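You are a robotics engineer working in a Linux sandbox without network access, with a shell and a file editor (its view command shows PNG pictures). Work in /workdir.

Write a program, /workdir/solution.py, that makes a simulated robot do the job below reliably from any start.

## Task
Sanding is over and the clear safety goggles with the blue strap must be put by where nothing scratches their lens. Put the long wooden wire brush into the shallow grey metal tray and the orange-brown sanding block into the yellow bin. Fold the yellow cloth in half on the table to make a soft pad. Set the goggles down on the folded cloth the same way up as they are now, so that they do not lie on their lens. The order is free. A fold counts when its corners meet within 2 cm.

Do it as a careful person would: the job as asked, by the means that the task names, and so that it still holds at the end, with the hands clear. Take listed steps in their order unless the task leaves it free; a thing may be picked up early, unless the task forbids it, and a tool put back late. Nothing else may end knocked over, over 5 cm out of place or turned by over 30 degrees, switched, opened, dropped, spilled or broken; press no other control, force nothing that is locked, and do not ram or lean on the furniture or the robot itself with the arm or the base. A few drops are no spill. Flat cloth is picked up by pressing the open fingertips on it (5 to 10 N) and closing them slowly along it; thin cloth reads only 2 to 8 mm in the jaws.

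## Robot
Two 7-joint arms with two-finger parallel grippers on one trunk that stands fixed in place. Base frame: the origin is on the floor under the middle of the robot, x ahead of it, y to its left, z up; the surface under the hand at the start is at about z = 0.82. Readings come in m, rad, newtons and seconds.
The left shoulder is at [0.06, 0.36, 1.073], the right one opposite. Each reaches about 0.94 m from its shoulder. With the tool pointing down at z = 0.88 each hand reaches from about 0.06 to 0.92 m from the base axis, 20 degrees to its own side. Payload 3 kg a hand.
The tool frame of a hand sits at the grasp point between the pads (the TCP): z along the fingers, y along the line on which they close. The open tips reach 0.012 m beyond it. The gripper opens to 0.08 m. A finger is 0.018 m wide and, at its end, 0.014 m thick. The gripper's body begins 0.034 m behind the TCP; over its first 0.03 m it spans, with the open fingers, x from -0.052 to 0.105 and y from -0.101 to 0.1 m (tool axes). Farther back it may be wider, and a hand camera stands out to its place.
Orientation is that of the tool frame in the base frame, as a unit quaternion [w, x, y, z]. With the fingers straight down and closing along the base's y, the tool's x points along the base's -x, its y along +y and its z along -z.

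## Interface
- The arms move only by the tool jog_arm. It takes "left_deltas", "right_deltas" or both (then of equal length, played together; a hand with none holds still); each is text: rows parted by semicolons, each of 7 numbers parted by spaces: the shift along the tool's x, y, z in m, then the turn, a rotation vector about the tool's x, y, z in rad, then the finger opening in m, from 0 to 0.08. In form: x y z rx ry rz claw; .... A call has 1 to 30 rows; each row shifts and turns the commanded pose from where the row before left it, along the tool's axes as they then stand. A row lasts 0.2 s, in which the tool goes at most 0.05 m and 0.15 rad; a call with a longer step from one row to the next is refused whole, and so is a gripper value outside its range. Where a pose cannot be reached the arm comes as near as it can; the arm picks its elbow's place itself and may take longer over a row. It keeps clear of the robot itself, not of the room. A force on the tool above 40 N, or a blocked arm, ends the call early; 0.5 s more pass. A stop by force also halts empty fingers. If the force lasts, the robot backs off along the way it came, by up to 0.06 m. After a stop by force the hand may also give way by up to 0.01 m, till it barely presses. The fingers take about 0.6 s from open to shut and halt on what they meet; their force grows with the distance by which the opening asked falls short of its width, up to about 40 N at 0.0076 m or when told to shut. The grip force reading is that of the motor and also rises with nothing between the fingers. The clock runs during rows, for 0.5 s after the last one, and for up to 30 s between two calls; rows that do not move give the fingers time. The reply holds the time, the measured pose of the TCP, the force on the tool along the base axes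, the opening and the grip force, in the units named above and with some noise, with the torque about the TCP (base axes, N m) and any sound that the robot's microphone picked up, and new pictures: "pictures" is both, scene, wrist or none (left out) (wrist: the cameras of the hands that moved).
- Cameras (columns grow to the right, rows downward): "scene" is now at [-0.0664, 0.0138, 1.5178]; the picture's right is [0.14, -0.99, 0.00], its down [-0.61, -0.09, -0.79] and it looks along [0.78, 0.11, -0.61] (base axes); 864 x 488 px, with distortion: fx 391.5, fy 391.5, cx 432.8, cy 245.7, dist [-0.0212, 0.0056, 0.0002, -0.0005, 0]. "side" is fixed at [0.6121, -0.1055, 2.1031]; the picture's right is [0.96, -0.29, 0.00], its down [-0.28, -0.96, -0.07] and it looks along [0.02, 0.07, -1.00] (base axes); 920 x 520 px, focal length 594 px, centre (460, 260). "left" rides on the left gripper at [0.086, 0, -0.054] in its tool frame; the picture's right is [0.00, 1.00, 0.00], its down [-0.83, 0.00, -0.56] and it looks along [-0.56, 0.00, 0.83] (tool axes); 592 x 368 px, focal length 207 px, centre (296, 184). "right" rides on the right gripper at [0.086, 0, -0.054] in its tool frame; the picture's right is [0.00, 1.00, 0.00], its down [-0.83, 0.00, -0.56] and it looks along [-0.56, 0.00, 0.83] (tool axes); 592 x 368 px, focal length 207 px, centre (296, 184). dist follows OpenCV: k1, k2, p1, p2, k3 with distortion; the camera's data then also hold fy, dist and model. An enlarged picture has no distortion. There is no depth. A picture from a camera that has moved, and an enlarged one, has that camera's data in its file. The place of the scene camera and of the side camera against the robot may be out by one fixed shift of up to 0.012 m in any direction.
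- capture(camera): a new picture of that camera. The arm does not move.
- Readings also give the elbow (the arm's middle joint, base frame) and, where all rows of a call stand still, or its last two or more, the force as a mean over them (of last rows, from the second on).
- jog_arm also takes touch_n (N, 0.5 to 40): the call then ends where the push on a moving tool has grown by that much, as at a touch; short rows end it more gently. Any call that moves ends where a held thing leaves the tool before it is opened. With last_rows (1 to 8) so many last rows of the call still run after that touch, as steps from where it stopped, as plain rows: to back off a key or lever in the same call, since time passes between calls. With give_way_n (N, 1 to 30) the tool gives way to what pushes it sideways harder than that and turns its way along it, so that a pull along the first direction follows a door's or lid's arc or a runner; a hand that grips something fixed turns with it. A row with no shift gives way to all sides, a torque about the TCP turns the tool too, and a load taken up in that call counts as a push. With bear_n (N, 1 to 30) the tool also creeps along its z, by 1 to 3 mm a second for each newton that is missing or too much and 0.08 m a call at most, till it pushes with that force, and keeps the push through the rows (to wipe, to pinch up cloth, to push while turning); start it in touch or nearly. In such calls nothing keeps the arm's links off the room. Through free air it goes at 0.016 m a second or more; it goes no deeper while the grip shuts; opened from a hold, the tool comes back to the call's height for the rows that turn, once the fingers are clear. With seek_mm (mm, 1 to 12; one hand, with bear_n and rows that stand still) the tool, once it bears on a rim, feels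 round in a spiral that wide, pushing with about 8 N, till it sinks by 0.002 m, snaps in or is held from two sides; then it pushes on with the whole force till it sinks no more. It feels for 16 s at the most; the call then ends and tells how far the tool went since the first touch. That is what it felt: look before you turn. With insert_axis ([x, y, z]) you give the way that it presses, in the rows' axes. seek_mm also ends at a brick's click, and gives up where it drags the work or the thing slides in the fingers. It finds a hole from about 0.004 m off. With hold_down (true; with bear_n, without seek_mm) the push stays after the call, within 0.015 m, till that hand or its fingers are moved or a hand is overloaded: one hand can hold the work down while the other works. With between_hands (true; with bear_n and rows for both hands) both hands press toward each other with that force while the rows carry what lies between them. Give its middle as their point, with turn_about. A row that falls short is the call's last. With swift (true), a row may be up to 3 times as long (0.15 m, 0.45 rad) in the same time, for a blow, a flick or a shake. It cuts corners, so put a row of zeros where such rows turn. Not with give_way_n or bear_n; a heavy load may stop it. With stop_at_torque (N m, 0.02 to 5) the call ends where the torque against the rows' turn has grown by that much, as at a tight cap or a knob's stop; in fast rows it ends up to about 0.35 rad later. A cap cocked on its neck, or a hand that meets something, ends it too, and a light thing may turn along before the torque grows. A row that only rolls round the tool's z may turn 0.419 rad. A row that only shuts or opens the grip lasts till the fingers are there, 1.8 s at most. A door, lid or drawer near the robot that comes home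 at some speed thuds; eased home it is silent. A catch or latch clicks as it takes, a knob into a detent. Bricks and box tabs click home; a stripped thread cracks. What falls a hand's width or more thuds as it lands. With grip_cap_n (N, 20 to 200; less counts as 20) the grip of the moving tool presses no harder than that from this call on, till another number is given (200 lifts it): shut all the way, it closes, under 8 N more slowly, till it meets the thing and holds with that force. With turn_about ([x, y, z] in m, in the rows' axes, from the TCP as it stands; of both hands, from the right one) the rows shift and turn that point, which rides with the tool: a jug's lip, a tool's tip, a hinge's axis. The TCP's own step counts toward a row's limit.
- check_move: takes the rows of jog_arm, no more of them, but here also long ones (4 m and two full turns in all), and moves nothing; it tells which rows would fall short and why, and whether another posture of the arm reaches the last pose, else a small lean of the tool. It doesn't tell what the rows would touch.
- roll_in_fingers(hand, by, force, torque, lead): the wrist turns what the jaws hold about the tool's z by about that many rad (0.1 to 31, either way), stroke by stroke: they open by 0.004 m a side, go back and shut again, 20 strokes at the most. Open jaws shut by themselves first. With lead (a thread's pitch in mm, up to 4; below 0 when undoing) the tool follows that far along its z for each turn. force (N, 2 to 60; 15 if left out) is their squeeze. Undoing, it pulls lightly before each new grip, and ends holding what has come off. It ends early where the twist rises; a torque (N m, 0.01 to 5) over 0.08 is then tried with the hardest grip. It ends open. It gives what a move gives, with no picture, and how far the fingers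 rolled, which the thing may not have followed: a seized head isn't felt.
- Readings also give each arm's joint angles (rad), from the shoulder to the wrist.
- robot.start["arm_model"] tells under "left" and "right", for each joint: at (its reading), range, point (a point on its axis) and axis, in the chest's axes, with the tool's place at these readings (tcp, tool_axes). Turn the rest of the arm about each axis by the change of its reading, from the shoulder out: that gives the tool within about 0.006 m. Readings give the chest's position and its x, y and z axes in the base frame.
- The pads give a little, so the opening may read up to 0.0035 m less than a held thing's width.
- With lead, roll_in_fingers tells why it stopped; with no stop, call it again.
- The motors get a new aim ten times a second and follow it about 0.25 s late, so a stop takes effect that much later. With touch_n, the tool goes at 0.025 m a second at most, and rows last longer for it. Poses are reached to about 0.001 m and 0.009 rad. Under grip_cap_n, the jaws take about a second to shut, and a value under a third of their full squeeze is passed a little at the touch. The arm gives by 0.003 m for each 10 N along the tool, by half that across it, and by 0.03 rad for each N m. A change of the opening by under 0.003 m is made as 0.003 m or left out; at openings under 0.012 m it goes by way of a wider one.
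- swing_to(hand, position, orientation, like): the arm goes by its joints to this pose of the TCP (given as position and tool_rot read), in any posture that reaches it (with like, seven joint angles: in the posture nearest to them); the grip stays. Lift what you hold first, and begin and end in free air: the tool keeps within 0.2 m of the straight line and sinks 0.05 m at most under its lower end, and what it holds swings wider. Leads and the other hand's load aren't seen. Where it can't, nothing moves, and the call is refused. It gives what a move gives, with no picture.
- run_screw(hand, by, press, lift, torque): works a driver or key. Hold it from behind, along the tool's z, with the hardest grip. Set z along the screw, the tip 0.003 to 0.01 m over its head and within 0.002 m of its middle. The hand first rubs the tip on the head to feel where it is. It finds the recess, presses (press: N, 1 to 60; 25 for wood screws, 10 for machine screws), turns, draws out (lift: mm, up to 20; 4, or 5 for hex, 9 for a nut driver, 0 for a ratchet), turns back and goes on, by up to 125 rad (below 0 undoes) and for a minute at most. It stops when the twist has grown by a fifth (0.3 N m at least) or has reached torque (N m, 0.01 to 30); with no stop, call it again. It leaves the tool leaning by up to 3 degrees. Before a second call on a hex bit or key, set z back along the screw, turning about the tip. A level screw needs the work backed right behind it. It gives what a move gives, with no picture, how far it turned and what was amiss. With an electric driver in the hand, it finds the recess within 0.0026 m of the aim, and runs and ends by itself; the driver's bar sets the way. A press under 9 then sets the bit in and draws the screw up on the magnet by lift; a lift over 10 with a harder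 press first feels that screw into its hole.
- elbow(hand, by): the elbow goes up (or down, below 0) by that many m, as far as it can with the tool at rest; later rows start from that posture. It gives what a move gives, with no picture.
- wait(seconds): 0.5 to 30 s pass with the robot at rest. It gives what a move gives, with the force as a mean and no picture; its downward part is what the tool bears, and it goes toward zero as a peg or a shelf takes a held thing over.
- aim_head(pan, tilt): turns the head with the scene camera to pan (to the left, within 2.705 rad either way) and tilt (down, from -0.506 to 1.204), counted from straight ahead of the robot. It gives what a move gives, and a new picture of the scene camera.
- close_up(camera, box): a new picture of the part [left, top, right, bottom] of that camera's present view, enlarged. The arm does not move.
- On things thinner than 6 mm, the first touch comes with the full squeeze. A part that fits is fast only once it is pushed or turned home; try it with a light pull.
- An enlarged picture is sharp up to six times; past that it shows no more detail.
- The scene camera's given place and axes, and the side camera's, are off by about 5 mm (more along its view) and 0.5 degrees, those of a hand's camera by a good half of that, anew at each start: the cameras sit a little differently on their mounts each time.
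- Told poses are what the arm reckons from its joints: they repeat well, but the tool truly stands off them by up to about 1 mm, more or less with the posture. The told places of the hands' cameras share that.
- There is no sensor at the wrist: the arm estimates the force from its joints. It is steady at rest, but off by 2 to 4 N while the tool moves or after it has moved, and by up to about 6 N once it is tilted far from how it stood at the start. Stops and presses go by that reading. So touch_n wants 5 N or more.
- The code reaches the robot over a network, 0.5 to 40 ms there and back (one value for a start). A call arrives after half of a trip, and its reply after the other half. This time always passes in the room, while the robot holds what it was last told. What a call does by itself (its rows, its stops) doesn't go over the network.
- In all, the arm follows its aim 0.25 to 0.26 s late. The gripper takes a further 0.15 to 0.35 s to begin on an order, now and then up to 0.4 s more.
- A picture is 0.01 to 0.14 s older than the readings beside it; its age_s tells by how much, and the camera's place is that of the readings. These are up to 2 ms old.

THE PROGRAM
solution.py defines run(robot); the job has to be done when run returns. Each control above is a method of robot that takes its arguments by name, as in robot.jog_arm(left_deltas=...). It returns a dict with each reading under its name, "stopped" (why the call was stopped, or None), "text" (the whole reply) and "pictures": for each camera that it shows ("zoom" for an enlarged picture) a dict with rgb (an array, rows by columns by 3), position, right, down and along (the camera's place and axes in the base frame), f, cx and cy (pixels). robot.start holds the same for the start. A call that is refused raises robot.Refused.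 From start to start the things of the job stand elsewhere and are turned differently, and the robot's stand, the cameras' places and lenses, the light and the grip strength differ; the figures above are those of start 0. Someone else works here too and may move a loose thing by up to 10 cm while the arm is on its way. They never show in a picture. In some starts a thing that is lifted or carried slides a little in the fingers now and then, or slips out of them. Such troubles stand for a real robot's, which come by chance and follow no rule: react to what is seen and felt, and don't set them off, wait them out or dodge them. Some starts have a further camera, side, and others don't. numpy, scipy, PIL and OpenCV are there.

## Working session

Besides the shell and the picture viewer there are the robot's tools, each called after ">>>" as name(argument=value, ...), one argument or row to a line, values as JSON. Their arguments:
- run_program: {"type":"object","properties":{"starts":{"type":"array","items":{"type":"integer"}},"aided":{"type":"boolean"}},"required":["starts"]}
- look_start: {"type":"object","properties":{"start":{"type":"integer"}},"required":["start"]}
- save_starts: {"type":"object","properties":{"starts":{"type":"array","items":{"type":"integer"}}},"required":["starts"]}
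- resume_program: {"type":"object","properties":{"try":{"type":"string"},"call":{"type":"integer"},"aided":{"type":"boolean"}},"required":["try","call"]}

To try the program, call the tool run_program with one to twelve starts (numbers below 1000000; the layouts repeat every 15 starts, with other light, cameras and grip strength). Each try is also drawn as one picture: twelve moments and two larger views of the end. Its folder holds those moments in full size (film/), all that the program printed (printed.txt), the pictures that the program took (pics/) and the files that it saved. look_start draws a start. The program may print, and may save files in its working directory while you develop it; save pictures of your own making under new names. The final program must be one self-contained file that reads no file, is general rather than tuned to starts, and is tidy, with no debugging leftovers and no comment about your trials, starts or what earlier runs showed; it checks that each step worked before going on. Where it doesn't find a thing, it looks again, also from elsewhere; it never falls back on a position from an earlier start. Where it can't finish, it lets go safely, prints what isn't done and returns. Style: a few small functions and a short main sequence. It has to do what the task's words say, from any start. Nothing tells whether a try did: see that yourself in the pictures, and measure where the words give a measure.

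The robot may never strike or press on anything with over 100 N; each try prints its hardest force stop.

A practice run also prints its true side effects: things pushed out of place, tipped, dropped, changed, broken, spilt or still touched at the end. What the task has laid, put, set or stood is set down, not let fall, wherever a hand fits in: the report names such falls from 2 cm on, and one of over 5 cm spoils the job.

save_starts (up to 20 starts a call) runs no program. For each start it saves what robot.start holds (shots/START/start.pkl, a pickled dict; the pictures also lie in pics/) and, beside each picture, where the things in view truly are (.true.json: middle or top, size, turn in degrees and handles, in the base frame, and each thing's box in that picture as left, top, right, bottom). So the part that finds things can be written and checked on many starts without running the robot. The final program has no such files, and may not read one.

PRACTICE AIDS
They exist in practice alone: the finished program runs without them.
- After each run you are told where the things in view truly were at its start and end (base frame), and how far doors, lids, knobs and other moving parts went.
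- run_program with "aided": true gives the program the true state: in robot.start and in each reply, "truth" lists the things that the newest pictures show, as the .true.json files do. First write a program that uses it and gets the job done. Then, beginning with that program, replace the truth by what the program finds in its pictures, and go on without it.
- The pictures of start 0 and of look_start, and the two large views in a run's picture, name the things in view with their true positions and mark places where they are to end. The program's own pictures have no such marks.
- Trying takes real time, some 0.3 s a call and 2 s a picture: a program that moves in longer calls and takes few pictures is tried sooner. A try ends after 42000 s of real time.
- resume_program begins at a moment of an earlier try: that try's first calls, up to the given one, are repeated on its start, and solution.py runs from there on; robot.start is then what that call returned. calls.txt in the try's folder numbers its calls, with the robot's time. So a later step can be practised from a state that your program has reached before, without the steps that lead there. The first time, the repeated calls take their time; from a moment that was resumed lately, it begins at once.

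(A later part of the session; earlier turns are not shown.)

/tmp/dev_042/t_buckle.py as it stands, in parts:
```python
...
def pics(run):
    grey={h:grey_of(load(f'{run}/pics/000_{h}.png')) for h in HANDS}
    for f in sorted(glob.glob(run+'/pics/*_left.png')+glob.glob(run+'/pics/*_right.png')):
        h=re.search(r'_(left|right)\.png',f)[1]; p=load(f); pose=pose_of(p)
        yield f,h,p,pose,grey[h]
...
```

View /tmp/ends042.png

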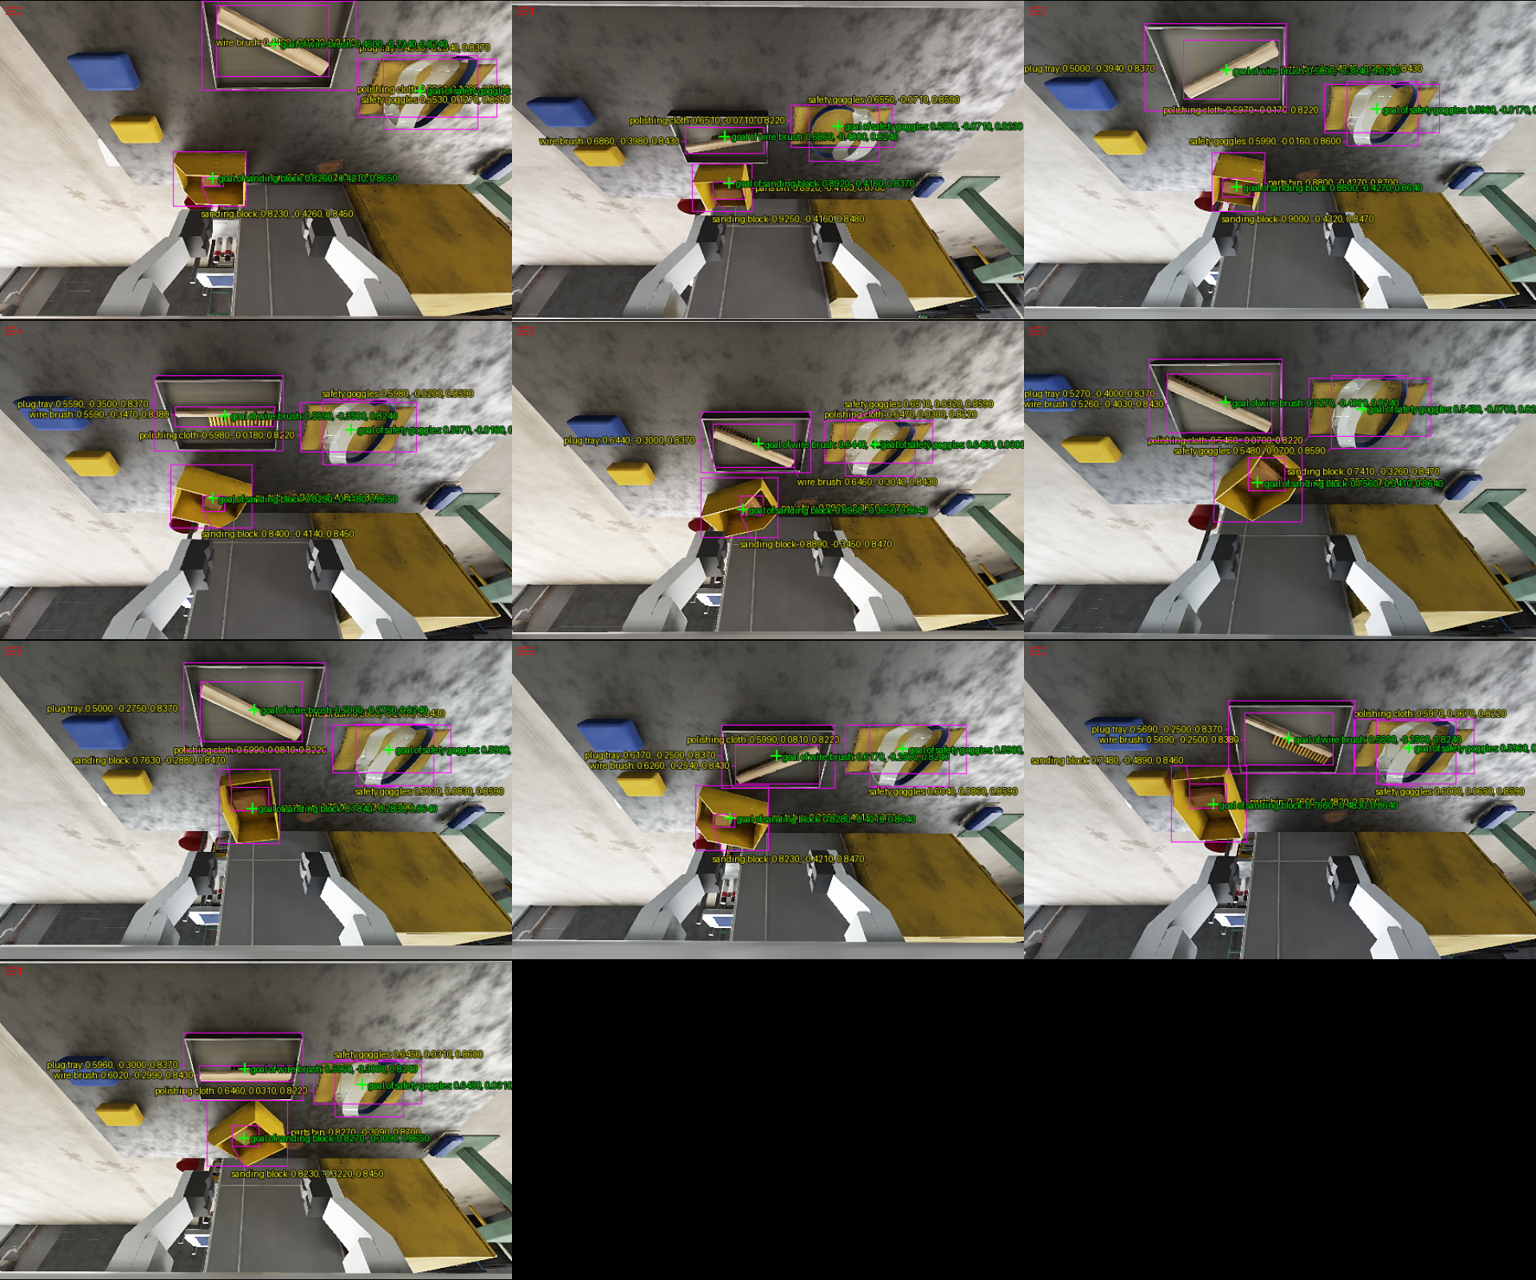

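>>> run_program(
  starts=[263,264,265,266,267,268,269,270,271,278,279,282],
  aided=false,
)

```text
start 263: the program ran to its end; ended at 202 s after 88 calls; force stops 0; side effects: none; picture: runs/043_start263/film.png
truly, at the start (base frame, m): wire brush middle [0.737, 0.155, 0.839], turned -39.0 degrees; silver plug tray top [0.581, -0.2, 0.824], turned 90.0 degrees; sanding block middle [0.743, -0.036, 0.837], turned -134.0 degrees; parts bin middle [0.784, -0.284, 0.87], turned -177.0 degrees; polishing cloth middle [0.499, 0.131, 0.821], its own corners [[0.632, -0.005, 0.821], [0.636, 0.255, 0.821], [0.373, 0.262, 0.821], [0.369, 0.002, 0.821]], 100% lying open; body repair table top top [0.61, -0.1, 0.82], turned 90.0 degrees; safety goggles middle [0.595, 0.431, 0.857], turned -178.0 degrees; plug tray middle [0.581, -0.2, 0.837], turned 90.0 degrees; wheel weight middle [0.774, -0.204, 0.827], turned -165.0 degrees; wheel weight middle [0.781, -0.246, 0.827], turned -176.0 degrees; wheel weight middle [0.825, -0.195, 0.827], turned -166.0 degrees; wheel weight middle [0.828, -0.241, 0.827], turned 172.0 degrees; felt pad middle [0.8, 0.53, 0.84], turned -180.0 degrees
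truly, at the end (base frame, m): wire brush middle [0.583, -0.207, 0.843], turned -114.0 degrees; silver plug tray top [0.581, -0.2, 0.824], turned 90.0 degrees; sanding block middle [0.779, -0.265, 0.846], turned -177.0 degrees; parts bin middle [0.784, -0.284, 0.87], turned -177.0 degrees; polishing cloth middle [0.55, 0.13, 0.822], its own corners [[0.485, -0.001, 0.821], [0.494, 0.258, 0.821], [0.496, 0.26, 0.822], [0.487, 0.002, 0.823]], 56% lying open; body repair table top top [0.61, -0.1, 0.82], turned 90.0 degrees; safety goggles middle [0.556, 0.131, 0.859], turned 0.0 degrees; plug tray middle [0.581, -0.2, 0.837], turned 90.0 degrees
All done.

start 264: the program ran to its end; ended at 215 s after 91 calls; force stops 0; side effects: none; picture: runs/043_start264/film.png
truly, at the start (base frame, m): wire brush middle [0.825, 0.185, 0.839], turned -8.0 degrees; silver plug tray top [0.571, -0.25, 0.824], turned 90.0 degrees; sanding block middle [0.789, 0.005, 0.837], turned 106.0 degrees; parts bin middle [0.796, -0.286, 0.87], turned -7.0 degrees; polishing cloth middle [0.499, 0.082, 0.821], its own corners [[0.632, -0.055, 0.821], [0.636, 0.206, 0.821], [0.373, 0.213, 0.821], [0.369, -0.048, 0.821]], 100% lying open; body repair table top top [0.61, -0.15, 0.82], turned 90.0 degrees; safety goggles middle [0.582, 0.337, 0.857], turned 168.0 degrees; plug tray middle [0.571, -0.25, 0.837], turned 90.0 degrees; wheel weight middle [0.745, -0.32, 0.827], turned -19.0 degrees
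truly, at the end (base frame, m): wire brush middle [0.574, -0.245, 0.843], turned -66.0 degrees; silver plug tray top [0.571, -0.25, 0.824], turned 90.0 degrees; sanding block middle [0.795, -0.292, 0.845], turned -7.0 degrees; parts bin middle [0.796, -0.286, 0.87], turned -7.0 degrees; polishing cloth middle [0.552, 0.079, 0.822], its own corners [[0.488, -0.053, 0.821], [0.494, 0.207, 0.821], [0.495, 0.208, 0.822], [0.492, -0.05, 0.823]], 58% lying open; body repair table top top [0.61, -0.15, 0.82], turned 90.0 degrees; safety goggles middle [0.557, 0.082, 0.859], turned 2.0 degrees; plug tray middle [0.571, -0.25, 0.837], turned 90.0 degrees
All done.

start 265: the program ran to its end; ended at 179 s after 78 calls; force stops 0; side effects: none; picture: runs/043_start265/film.png
truly, at the start (base frame, m): wire brush middle [0.708, 0.034, 0.839], turned 92.0 degrees; silver plug tray top [0.45, -0.234, 0.824], turned 90.0 degrees; sanding block middle [0.656, -0.23, 0.837], turned 134.0 degrees; parts bin middle [0.826, -0.421, 0.87], turned -3.0 degrees; polishing cloth middle [0.499, 0.131, 0.821], its own corners [[0.632, -0.005, 0.821], [0.636, 0.255, 0.821], [0.373, 0.262, 0.821], [0.369, 0.002, 0.821]], 100% lying open; body repair table top top [0.61, -0.1, 0.82], turned 90.0 degrees; safety goggles middle [0.52, 0.484, 0.857], turned -177.0 degrees
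truly, at the end (base frame, m): wire brush middle [0.451, -0.231, 0.843], turned 66.0 degrees; silver plug tray top [0.45, -0.234, 0.824], turned 90.0 degrees; sanding block middle [0.828, -0.428, 0.845], turned 176.0 degrees; parts bin middle [0.826, -0.421, 0.87], turned -3.0 degrees; polishing cloth middle [0.547, 0.13, 0.822], its own corners [[0.483, -0.002, 0.821], [0.489, 0.258, 0.821], [0.487, 0.258, 0.823], [0.49, -0.001, 0.823]], 57% lying open; body repair table top top [0.61, -0.1, 0.82], turned 90.0 degrees; safety goggles middle [0.546, 0.133, 0.86], turned 1.0 degrees; plug tray middle [0.45, -0.234, 0.837], turned 90.0 degrees
All done.

start 266: the program ran to its end; ended at 225 s after 91 calls; force stops 0; side effects: none; picture: runs/043_start266/film.png
truly, at the start (base frame, m): wire brush middle [0.891, 0.02, 0.839], turned -163.0 degrees; silver plug tray top [0.686, -0.4, 0.824], turned 90.0 degrees; sanding block middle [0.926, -0.196, 0.837], turned -177.0 degrees; parts bin middle [0.898, -0.417, 0.87], turned 92.0 degrees; polishing cloth middle [0.599, -0.068, 0.821], its own corners [[0.732, -0.205, 0.821], [0.736, 0.056, 0.821], [0.473, 0.063, 0.821], [0.469, -0.198, 0.821]], 100% lying open; body repair table top top [0.71, -0.3, 0.82], turned 90.0 degrees; safety goggles middle [0.64, 0.264, 0.857], turned -12.0 degrees; plug tray middle [0.686, -0.4, 0.837], turned 90.0 degrees
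truly, at the end (base frame, m): wire brush middle [0.686, -0.4, 0.843], turned 102.0 degrees; silver plug tray top [0.686, -0.4, 0.824], turned 90.0 degrees; sanding block middle [0.93, -0.406, 0.848], turned 93.0 degrees; parts bin middle [0.898, -0.417, 0.87], turned 92.0 degrees; polishing cloth middle [0.65, -0.07, 0.822], its own corners [[0.586, -0.202, 0.821], [0.592, 0.059, 0.821], [0.593, 0.057, 0.823], [0.591, -0.2, 0.823]], 58% lying open; body repair table top top [0.71, -0.3, 0.82], turned 90.0 degrees; safety goggles middle [0.652, -0.069, 0.859], turned 178.0 degrees
All done.

start 267: the program ran to its end; ended at 174 s after 79 calls; force stops 0; side effects: none; picture: runs/043_start267/film.png
truly, at the start (base frame, m): wire brush middle [0.869, 0.199, 0.839], turned 98.0 degrees; silver plug tray top [0.5, -0.2, 0.824], turned 90.0 degrees; sanding block middle [0.774, 0.001, 0.837], turned -120.0 degrees; parts bin middle [0.731, -0.334, 0.87], turned -113.0 degrees; polishing cloth middle [0.499, 0.132, 0.821], its own corners [[0.632, -0.005, 0.821], [0.636, 0.256, 0.821], [0.373, 0.263, 0.821], [0.369, 0.002, 0.821]], 100% lying open; body repair table top top [0.61, -0.1, 0.82], turned 90.0 degrees; safety goggles middle [0.518, 0.402, 0.857], turned 141.0 degrees; plug tray middle [0.5, -0.2, 0.837], turned 90.0 degrees; wheel weight middle [0.67, -0.257, 0.827], turned -103.0 degrees; wheel weight middle [0.655, -0.307, 0.827], turned -101.0 degrees; wheel weight middle [0.713, -0.276, 0.827], turned -125.0 degrees; wheel weight middle [0.696, -0.319, 0.827], turned -112.0 degrees
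truly, at the end (base frame, m): wire brush middle [0.512, -0.181, 0.845], turned 66.0 degrees; silver plug tray top [0.5, -0.2, 0.824], turned 90.0 degrees; sanding block middle [0.723, -0.329, 0.846], turned -112.0 degrees; parts bin middle [0.731, -0.334, 0.87], turned -113.0 degrees; polishing cloth middle [0.549, 0.13, 0.822], its own corners [[0.486, -0.004, 0.821], [0.49, 0.257, 0.821], [0.491, 0.258, 0.822], [0.489, 0.0, 0.823]], 56% lying open; body repair table top top [0.61, -0.1, 0.82], turned 90.0 degrees; safety goggles middle [0.554, 0.132, 0.86], turned -3.0 degrees; plug tray middle [0.5, -0.2, 0.837], turned 90.0 degrees; wheel weight middle [0.655, -0.307, 0.827], turned -101.0 degrees; wheel weight middle [0.67, -0.257, 0.827], turned -103.0 degrees
All done.

start 268: the program ran to its end; ended at 234 s after 100 calls; force stops 0; side effects: none; picture: runs/043_start268/film.png
truly, at the start (base frame, m): wire brush middle [0.868, 0.239, 0.839], turned -14.0 degrees; silver plug tray top [0.5, -0.394, 0.824], turned 90.0 degrees; sanding block middle [0.908, -0.081, 0.837], turned -57.0 degrees; parts bin middle [0.88, -0.427, 0.87], turned 75.0 degrees; polishing cloth middle [0.549, -0.018, 0.821], its own corners [[0.682, -0.155, 0.821], [0.686, 0.106, 0.821], [0.423, 0.113, 0.821], [0.419, -0.148, 0.821]], 100% lying open; body repair table top top [0.66, -0.25, 0.82], turned 90.0 degrees; safety goggles middle [0.556, 0.281, 0.857], turned 139.0 degrees; plug tray middle [0.5, -0.394, 0.837], turned 90.0 degrees
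truly, at the end (base frame, m): wire brush middle [0.505, -0.403, 0.843], turned -66.0 degrees; silver plug tray top [0.5, -0.394, 0.824], turned 90.0 degrees; sanding block middle [0.908, -0.437, 0.848], turned -104.0 degrees; parts bin middle [0.88, -0.427, 0.87], turned 75.0 degrees; polishing cloth middle [0.601, -0.021, 0.822], its own corners [[0.537, -0.153, 0.821], [0.545, 0.107, 0.821], [0.545, 0.107, 0.823], [0.541, -0.151, 0.823]], 58% lying open; body repair table top top [0.66, -0.25, 0.82], turned 90.0 degrees; safety goggles middle [0.607, -0.02, 0.86], turned -4.0 degrees; plug tray middle [0.5, -0.394, 0.837], turned 90.0 degrees
block: the fingertips could not draw the block
All done.

start 269: the program ran to its end; ended at 244 s after 109 calls; force stops 0; side effects: none; picture: runs/043_start269/film.png
truly, at the start (base frame, m): wire brush middle [0.892, 0.08, 0.839], turned -159.0 degrees; silver plug tray top [0.559, -0.35, 0.824], turned 90.0 degrees; sanding block middle [0.741, -0.166, 0.837], turned -83.0 degrees; parts bin middle [0.829, -0.418, 0.87], turned 156.0 degrees; polishing cloth middle [0.549, -0.018, 0.821], its own corners [[0.682, -0.155, 0.821], [0.686, 0.106, 0.821], [0.423, 0.113, 0.821], [0.419, -0.148, 0.821]], 100% lying open; body repair table top top [0.66, -0.25, 0.82], turned 90.0 degrees; safety goggles middle [0.521, 0.272, 0.857], turned -148.0 degrees; felt pad middle [0.85, 0.38, 0.84], turned -180.0 degrees
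truly, at the end (base frame, m): wire brush middle [0.554, -0.347, 0.843], turned 66.0 degrees; silver plug tray top [0.559, -0.35, 0.824], turned 90.0 degrees; sanding block middle [0.841, -0.389, 0.848], turned -25.0 degrees; parts bin middle [0.829, -0.418, 0.87], turned 156.0 degrees; polishing cloth middle [0.598, -0.02, 0.822], its own corners [[0.536, -0.154, 0.821], [0.538, 0.107, 0.821], [0.538, 0.107, 0.823], [0.541, -0.15, 0.823]], 56% lying open; body repair table top top [0.66, -0.25, 0.82], turned 90.0 degrees; safety goggles middle [0.6, -0.015, 0.859], turned 3.0 degrees; plug tray middle [0.559, -0.35, 0.837], turned 90.0 degrees
block: it slipped out of the jaws
All done.

start 270: the program ran to its end; ended at 249 s after 111 calls; force stops 0; side effects: none; picture: runs/043_start270/film.png
truly, at the start (base frame, m): wire brush middle [0.852, 0.223, 0.839], turned 51.0 degrees; silver plug tray top [0.644, -0.3, 0.824], turned 90.0 degrees; sanding block middle [0.88, -0.091, 0.837], turned -30.0 degrees; parts bin middle [0.896, -0.365, 0.87], turned -157.0 degrees; polishing cloth middle [0.599, 0.031, 0.821], its own corners [[0.732, -0.105, 0.821], [0.736, 0.155, 0.821], [0.473, 0.162, 0.821], [0.469, -0.098, 0.821]], 100% lying open; body repair table top top [0.71, -0.2, 0.82], turned 90.0 degrees; safety goggles middle [0.609, 0.33, 0.857], turned 111.0 degrees; plug tray middle [0.644, -0.3, 0.837], turned 90.0 degrees
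truly, at the end (base frame, m): wire brush middle [0.644, -0.293, 0.843], turned -113.0 degrees; silver plug tray top [0.644, -0.3, 0.824], turned 90.0 degrees; sanding block middle [0.887, -0.343, 0.847], turned 24.0 degrees; parts bin middle [0.896, -0.365, 0.87], turned -157.0 degrees; polishing cloth middle [0.648, 0.03, 0.822], its own corners [[0.585, -0.104, 0.821], [0.589, 0.157, 0.821], [0.589, 0.157, 0.823], [0.59, -0.101, 0.823]], 56% lying open; body repair table top top [0.71, -0.2, 0.82], turned 90.0 degrees; safety goggles middle [0.651, 0.027, 0.859], turned 2.0 degrees; plug tray middle [0.644, -0.3, 0.837], turned 90.0 degrees
truly, parts that move: diagnostic station print button slides from 0 (shut) to 5 (open) mm: -0 at the start, -0 to -0 on the way, -0 at the end
All done.

start 271: the program ran to its end; ended at 241 s after 102 calls; force stops 0; side effects: none; picture: runs/043_start271/film.png
truly, at the start (base frame, m): wire brush middle [0.892, 0.23, 0.839], turned -37.0 degrees; silver plug tray top [0.665, -0.3, 0.824], turned 90.0 degrees; sanding block middle [0.83, 0.042, 0.837], turned 47.0 degrees; parts bin middle [0.888, -0.324, 0.87], turned 28.0 degrees; polishing cloth middle [0.599, 0.032, 0.821], its own corners [[0.732, -0.105, 0.821], [0.736, 0.156, 0.821], [0.473, 0.163, 0.821], [0.469, -0.098, 0.821]], 100% lying open; body repair table top top [0.71, -0.2, 0.82], turned 90.0 degrees; safety goggles middle [0.661, 0.373, 0.857], turned -26.0 degrees; plug tray middle [0.665, -0.3, 0.837], turned 90.0 degrees; felt pad middle [0.9, 0.43, 0.84], turned -180.0 degrees
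truly, at the end (base frame, m): wire brush middle [0.674, -0.298, 0.843], turned -78.0 degrees; silver plug tray top [0.665, -0.3, 0.824], turned 90.0 degrees; sanding block middle [0.891, -0.345, 0.847], turned 28.0 degrees; parts bin middle [0.888, -0.324, 0.87], turned 28.0 degrees; polishing cloth middle [0.653, 0.031, 0.822], its own corners [[0.587, -0.1, 0.821], [0.598, 0.16, 0.821], [0.596, 0.16, 0.822], [0.592, -0.099, 0.823]], 58% lying open; body repair table top top [0.71, -0.2, 0.82], turned 90.0 degrees; safety goggles middle [0.657, 0.029, 0.86], turned -2.0 degrees; plug tray middle [0.665, -0.3, 0.837], turned 90.0 degrees
All done.

start 278: the program ran to its end; ended at 205 s after 88 calls; force stops 0; side effects: none; picture: runs/043_start278/film.png
truly, at the start (base frame, m): wire brush middle [0.737, 0.155, 0.839], turned -39.0 degrees; silver plug tray top [0.581, -0.2, 0.824], turned 90.0 degrees; sanding block middle [0.743, -0.036, 0.837], turned -134.0 degrees; parts bin middle [0.784, -0.284, 0.87], turned -177.0 degrees; polishing cloth middle [0.499, 0.132, 0.821], its own corners [[0.632, -0.005, 0.821], [0.636, 0.256, 0.821], [0.373, 0.263, 0.821], [0.369, 0.002, 0.821]], 100% lying open; body repair table top top [0.61, -0.1, 0.82], turned 90.0 degrees; safety goggles middle [0.595, 0.431, 0.857], turned -178.0 degrees; plug tray middle [0.581, -0.2, 0.837], turned 90.0 degrees; wheel weight middle [0.774, -0.204, 0.827], turned -165.0 degrees; wheel weight middle [0.782, -0.246, 0.827], turned -176.0 degrees; wheel weight middle [0.825, -0.195, 0.827], turned -166.0 degrees; wheel weight middle [0.828, -0.241, 0.827], turned 172.0 degrees
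truly, at the end (base frame, m): wire brush middle [0.58, -0.196, 0.843], turned -114.0 degrees; silver plug tray top [0.581, -0.2, 0.824], turned 90.0 degrees; sanding block middle [0.779, -0.266, 0.846], turned -177.0 degrees; parts bin middle [0.784, -0.284, 0.87], turned -177.0 degrees; polishing cloth middle [0.548, 0.129, 0.822], its own corners [[0.485, -0.004, 0.821], [0.491, 0.257, 0.821], [0.491, 0.257, 0.823], [0.487, -0.001, 0.823]], 56% lying open; body repair table top top [0.61, -0.1, 0.82], turned 90.0 degrees; safety goggles middle [0.548, 0.13, 0.86], turned -1.0 degrees; plug tray middle [0.581, -0.2, 0.837], turned 90.0 degrees
All done.

start 279: the program ran to its end; ended at 214 s after 93 calls; force stops 0; side effects: none; picture: runs/043_start279/film.png
truly, at the start (base frame, m): wire brush middle [0.825, 0.185, 0.839], turned -8.0 degrees; silver plug tray top [0.571, -0.25, 0.824], turned 90.0 degrees; sanding block middle [0.789, 0.005, 0.837], turned 106.0 degrees; parts bin middle [0.796, -0.286, 0.87], turned -7.0 degrees; polishing cloth middle [0.499, 0.082, 0.821], its own corners [[0.632, -0.055, 0.821], [0.636, 0.206, 0.821], [0.373, 0.213, 0.821], [0.369, -0.048, 0.821]], 100% lying open; body repair table top top [0.61, -0.15, 0.82], turned 90.0 degrees; safety goggles middle [0.582, 0.337, 0.857], turned 168.0 degrees; plug tray middle [0.571, -0.25, 0.837], turned 90.0 degrees
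truly, at the end (base frame, m): wire brush middle [0.577, -0.259, 0.843], turned -66.0 degrees; silver plug tray top [0.571, -0.25, 0.824], turned 90.0 degrees; sanding block middle [0.794, -0.303, 0.846], turned 172.0 degrees; parts bin middle [0.796, -0.286, 0.87], turned -7.0 degrees; polishing cloth middle [0.548, 0.079, 0.822], its own corners [[0.484, -0.053, 0.821], [0.491, 0.208, 0.821], [0.491, 0.208, 0.823], [0.488, -0.05, 0.823]], 56% lying open; body repair table top top [0.61, -0.15, 0.82], turned 90.0 degrees; safety goggles middle [0.552, 0.084, 0.859], turned -9.0 degrees; plug tray middle [0.571, -0.25, 0.837], turned 90.0 degrees
block: the jaws missed the block
All done.

start 282: the program ran to its end; ended at 204 s after 92 calls; force stops 0; side effects: none; picture: runs/043_start282/film.png
truly, at the start (base frame, m): wire brush middle [0.869, 0.199, 0.839], turned 98.0 degrees; silver plug tray top [0.5, -0.2, 0.824], turned 90.0 degrees; sanding block middle [0.774, 0.001, 0.837], turned -120.0 degrees; parts bin middle [0.731, -0.334, 0.87], turned -114.0 degrees; polishing cloth middle [0.499, 0.131, 0.821], its own corners [[0.632, -0.005, 0.821], [0.636, 0.255, 0.821], [0.373, 0.262, 0.821], [0.369, 0.002, 0.821]], 100% lying open; body repair table top top [0.61, -0.1, 0.82], turned 90.0 degrees; safety goggles middle [0.518, 0.402, 0.857], turned 141.0 degrees; plug tray middle [0.5, -0.2, 0.837], turned 90.0 degrees
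truly, at the end (base frame, m): wire brush middle [0.502, -0.203, 0.843], turned 66.0 degrees; silver plug tray top [0.5, -0.2, 0.824], turned 90.0 degrees; sanding block middle [0.724, -0.332, 0.845], turned -113.0 degrees; parts bin middle [0.731, -0.334, 0.87], turned -114.0 degrees; polishing cloth middle [0.547, 0.13, 0.822], its own corners [[0.484, -0.004, 0.821], [0.488, 0.257, 0.821], [0.488, 0.257, 0.823], [0.49, -0.001, 0.823]], 56% lying open; body repair table top top [0.61, -0.1, 0.82], turned 90.0 degrees; safety goggles middle [0.548, 0.126, 0.859], turned 0.0 degrees; plug tray middle [0.5, -0.2, 0.837], turned 90.0 degrees; wheel weight middle [0.655, -0.307, 0.827], turned -101.0 degrees; wheel weight middle [0.67, -0.257, 0.827], turned -103.0 degrees
goggles: it slipped out of the jaws
All done.
```

```bash
cd /workdir; python3 - <<'E'
from PIL import Image, ImageDraw
import glob
ids=[263,264,265,266,267,268,269,270,271,278,279,282]
W,H=512,320
out=Image.new('RGB',(W*3,H*4))
for i,s in enumerate(ids):
    im=Image.open(f'runs/043_start{s}/film.png').convert('RGB'); w,h=im.size
    c=im.crop((w//2,600,w,h)).resize((W,H)); ImageDraw.Draw(c).text((5,5),str(s),fill=(255,0,0))
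    out.paste(c,(i%3*W,i//3*H))
out.save('/tmp/ends043.png')
E
python3 - <<'E'
import sys; sys.path.insert(0,'/workdir/dev')
from t_buckle import *
for f,h,p,pose,grey in pics('/workdir/runs/043_start267'): print(f.split('/')[-1],np.round(pose,2).tolist())
E
ls runs/043_start267/film
```

```text
000_left.png [0.48, 0.39, 1.16, 0.0, -0.0, -0.0]
000_right.png [0.58, -0.12, 1.15, -0.0, -0.0, -0.0]
002_left.png [0.44, 0.24, 1.22, 0.0, -0.0, -0.17]
003_right.png [0.46, -0.27, 1.22, -0.0, -0.0, -0.17]
007_right.png [0.76, -0.03, 0.97, 1.06, -0.0, -0.0]
016_right.png [0.69, -0.37, 0.98, 1.15, -0.0, 0.0]
025_right.png [0.71, -0.36, 0.98, 1.17, -0.0, -0.0]
029_left.png [0.88, 0.21, 0.97, -1.49, 0.14, -0.26]
037_left.png [0.5, -0.2, 0.9, -1.99, 0.0, -0.27]
038_right.png [0.44, -0.62, 1.2, 0.6, 0.01, -0.01]
046_left.png [0.5, -0.2, 0.98, -1.99, 0.0, -0.26]
049_left.png [0.44, 0.24, 1.22, -0.0, -0.0, -0.17]
050_right.png [0.46, -0.27, 1.22, -0.0, 0.0, -0.18]
053_left.png [0.5, 0.24, 0.98, -1.59, 0.01, -0.0]
054_right.png [0.49, 0.02, 0.98, 1.55, 0.0, -0.01]
061_left.png [0.5, 0.24, 0.84, -1.58, -0.0, -0.0]
062_right.png [0.5, 0.02, 0.84, 1.56, -0.01, -0.0]
068_left.png [0.59, 0.24, 0.84, -1.59, 0.0, -0.0]
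069_right.png [0.59, 0.02, 0.85, 1.56, 0.0, 0.0]
072_left.png [0.59, 0.24, 0.98, -1.58, 0.0, -0.01]
073_right.png [0.59, 0.02, 0.98, 1.56, -0.0, -0.0]
077_left.png [0.55, 0.44, 1.02, -0.66, 0.0, -0.01]
085_left.png [0.55, 0.08, 0.91, 3.13, 0.0, -0.0]
086_right.png [0.44, -0.62, 1.2, 0.6, -0.0, -0.0]
093_left.png [0.55, 0.08, 1.02, 3.13, 0.0, -0.0]
095_left.png [0.44, 0.24, 1.22, 0.0, -0.0, -0.17]
096_right.png [0.46, -0.27, 1.22, 0.0, 0.0, -0.18]
097_left.png [0.44, 0.24, 1.22, 0.0, -0.0, -0.17]
099_right.png [0.46, -0.27, 1.22, 0.0, 0.0, -0.18]
00_0s.png
01_30s.png
02_43s.png
03_59s.png
04_73s.png
05_89s.png
06_98s.png
07_112s.png
08_128s.png
09_146s.png
10_164s.png
11_174s.png
```

View /tmp/ends043.png

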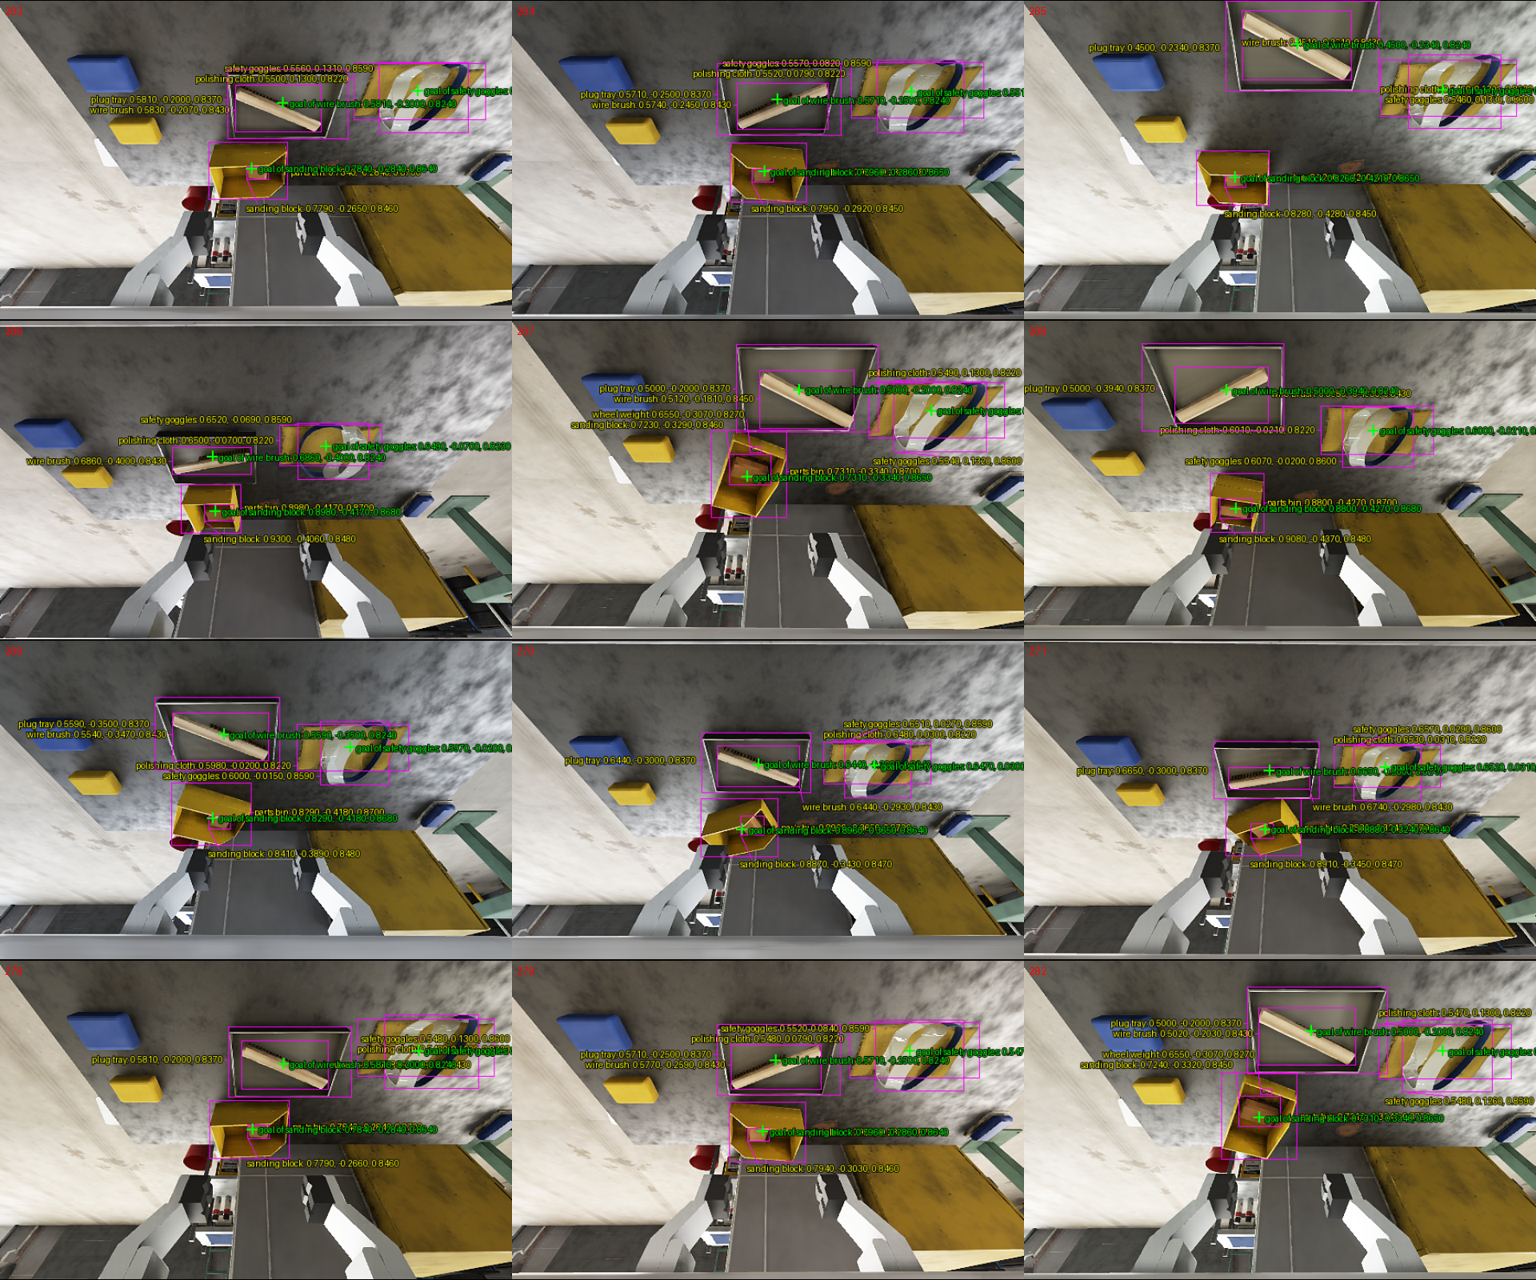

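```bash
cd /workdir; P=runs/043_start267/pics; python3 - <<'E'
from PIL import Image
P='/workdir/runs/043_start267/pics/'
a=Image.open(P+'046_left.png').convert('RGB'); b=Image.open(P+'099_right.png').convert('RGB'); c=Image.open(P+'054_right.png').convert('RGB'); d=Image.open(P+'037_left.png').convert('RGB')
out=Image.new('RGB',(1480,920))
out.paste(a.resize((740,460),Image.LANCZOS),(0,0)); out.paste(b.crop((190,10,390,134)).resize((740,460),Image.LANCZOS),(740,0))
out.paste(c.crop((100,0,450,218)).resize((740,460),Image.LANCZOS),(0,460)); out.paste(d.resize((740,460),Image.LANCZOS),(740,460))
out.save('/tmp/b267.png')
E
```

```text
(no output)
```

View /tmp/b267.png

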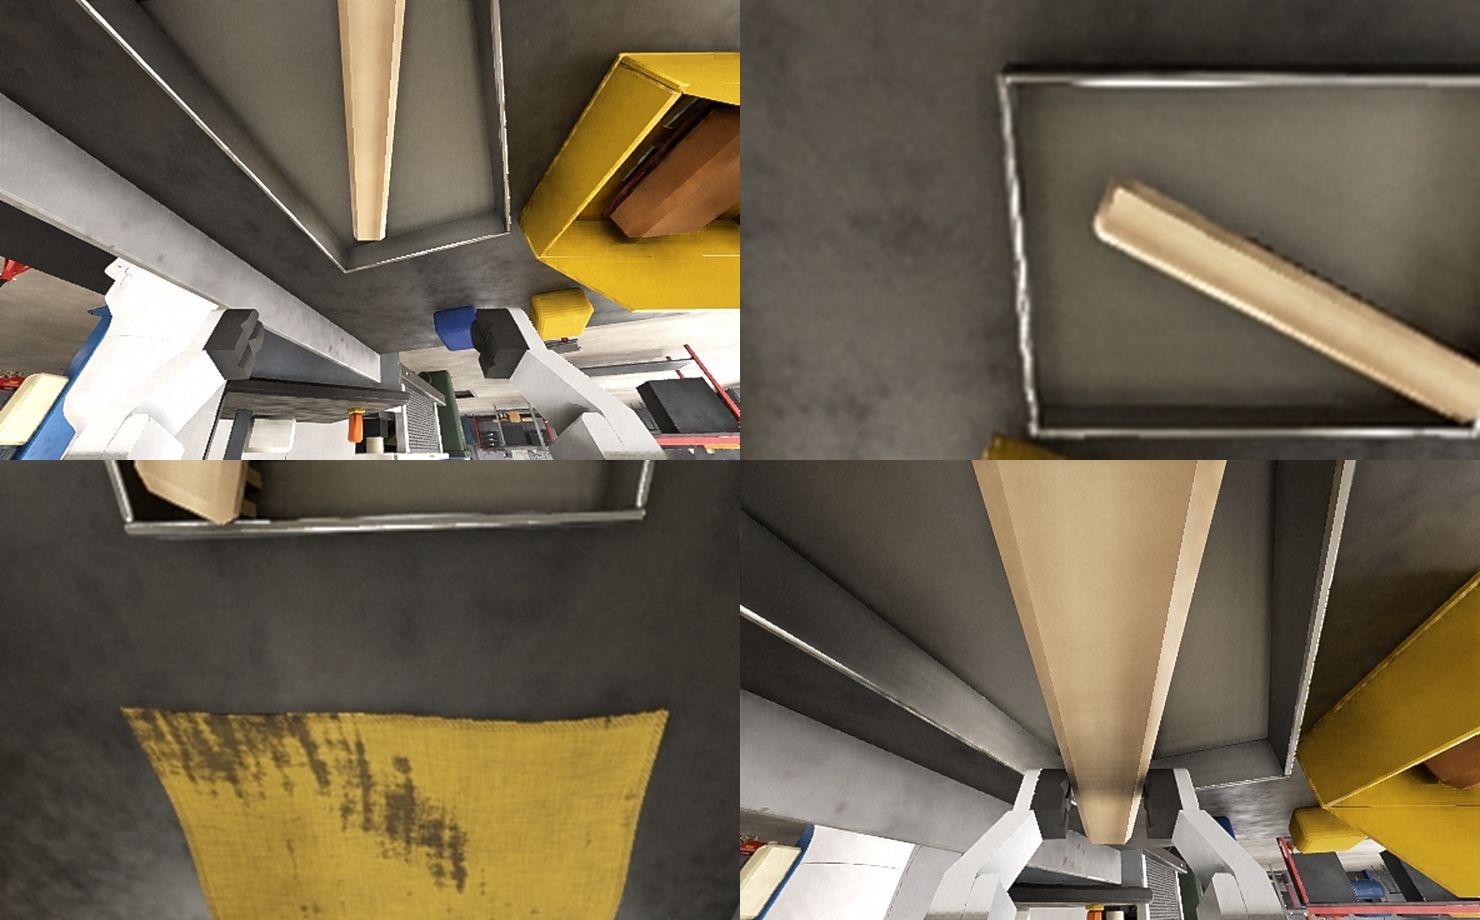

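```bash
cd /workdir; cmp solution.py runs/043_start282/solution.py && cmp solution.py runs/042_start250/solution.py && echo same; grep -n -i -E "open\(|pickle|truth|\.load|imread|imwrite|trial|debug" solution.py; grep -n "print(" solution.py; cat runs/04[23]_*/printed.txt | sort | uniq -c; grep -l slipped runs/04[23]_*/printed.txt | wc -l
```

```text
same
966:            print(f"{name}: {trouble}")
1107:            print(f"{step.__name__}: {reason}")
1122:    print("Not done: " + "; ".join(undone) if undone else "All done.")
     24 All done.
      3 block: it slipped out of the jaws
      1 block: the fingertips could not draw the block
      2 block: the jaws missed the block
      1 block: the plan keeps changing
      5 brush: it slipped out of the jaws
      1 brush: the hand met something on its way down to the brush
      1 brush: the jaws missed the brush
      2 fold: the pinch was uneven
      2 goggles: it slipped out of the jaws
8
```

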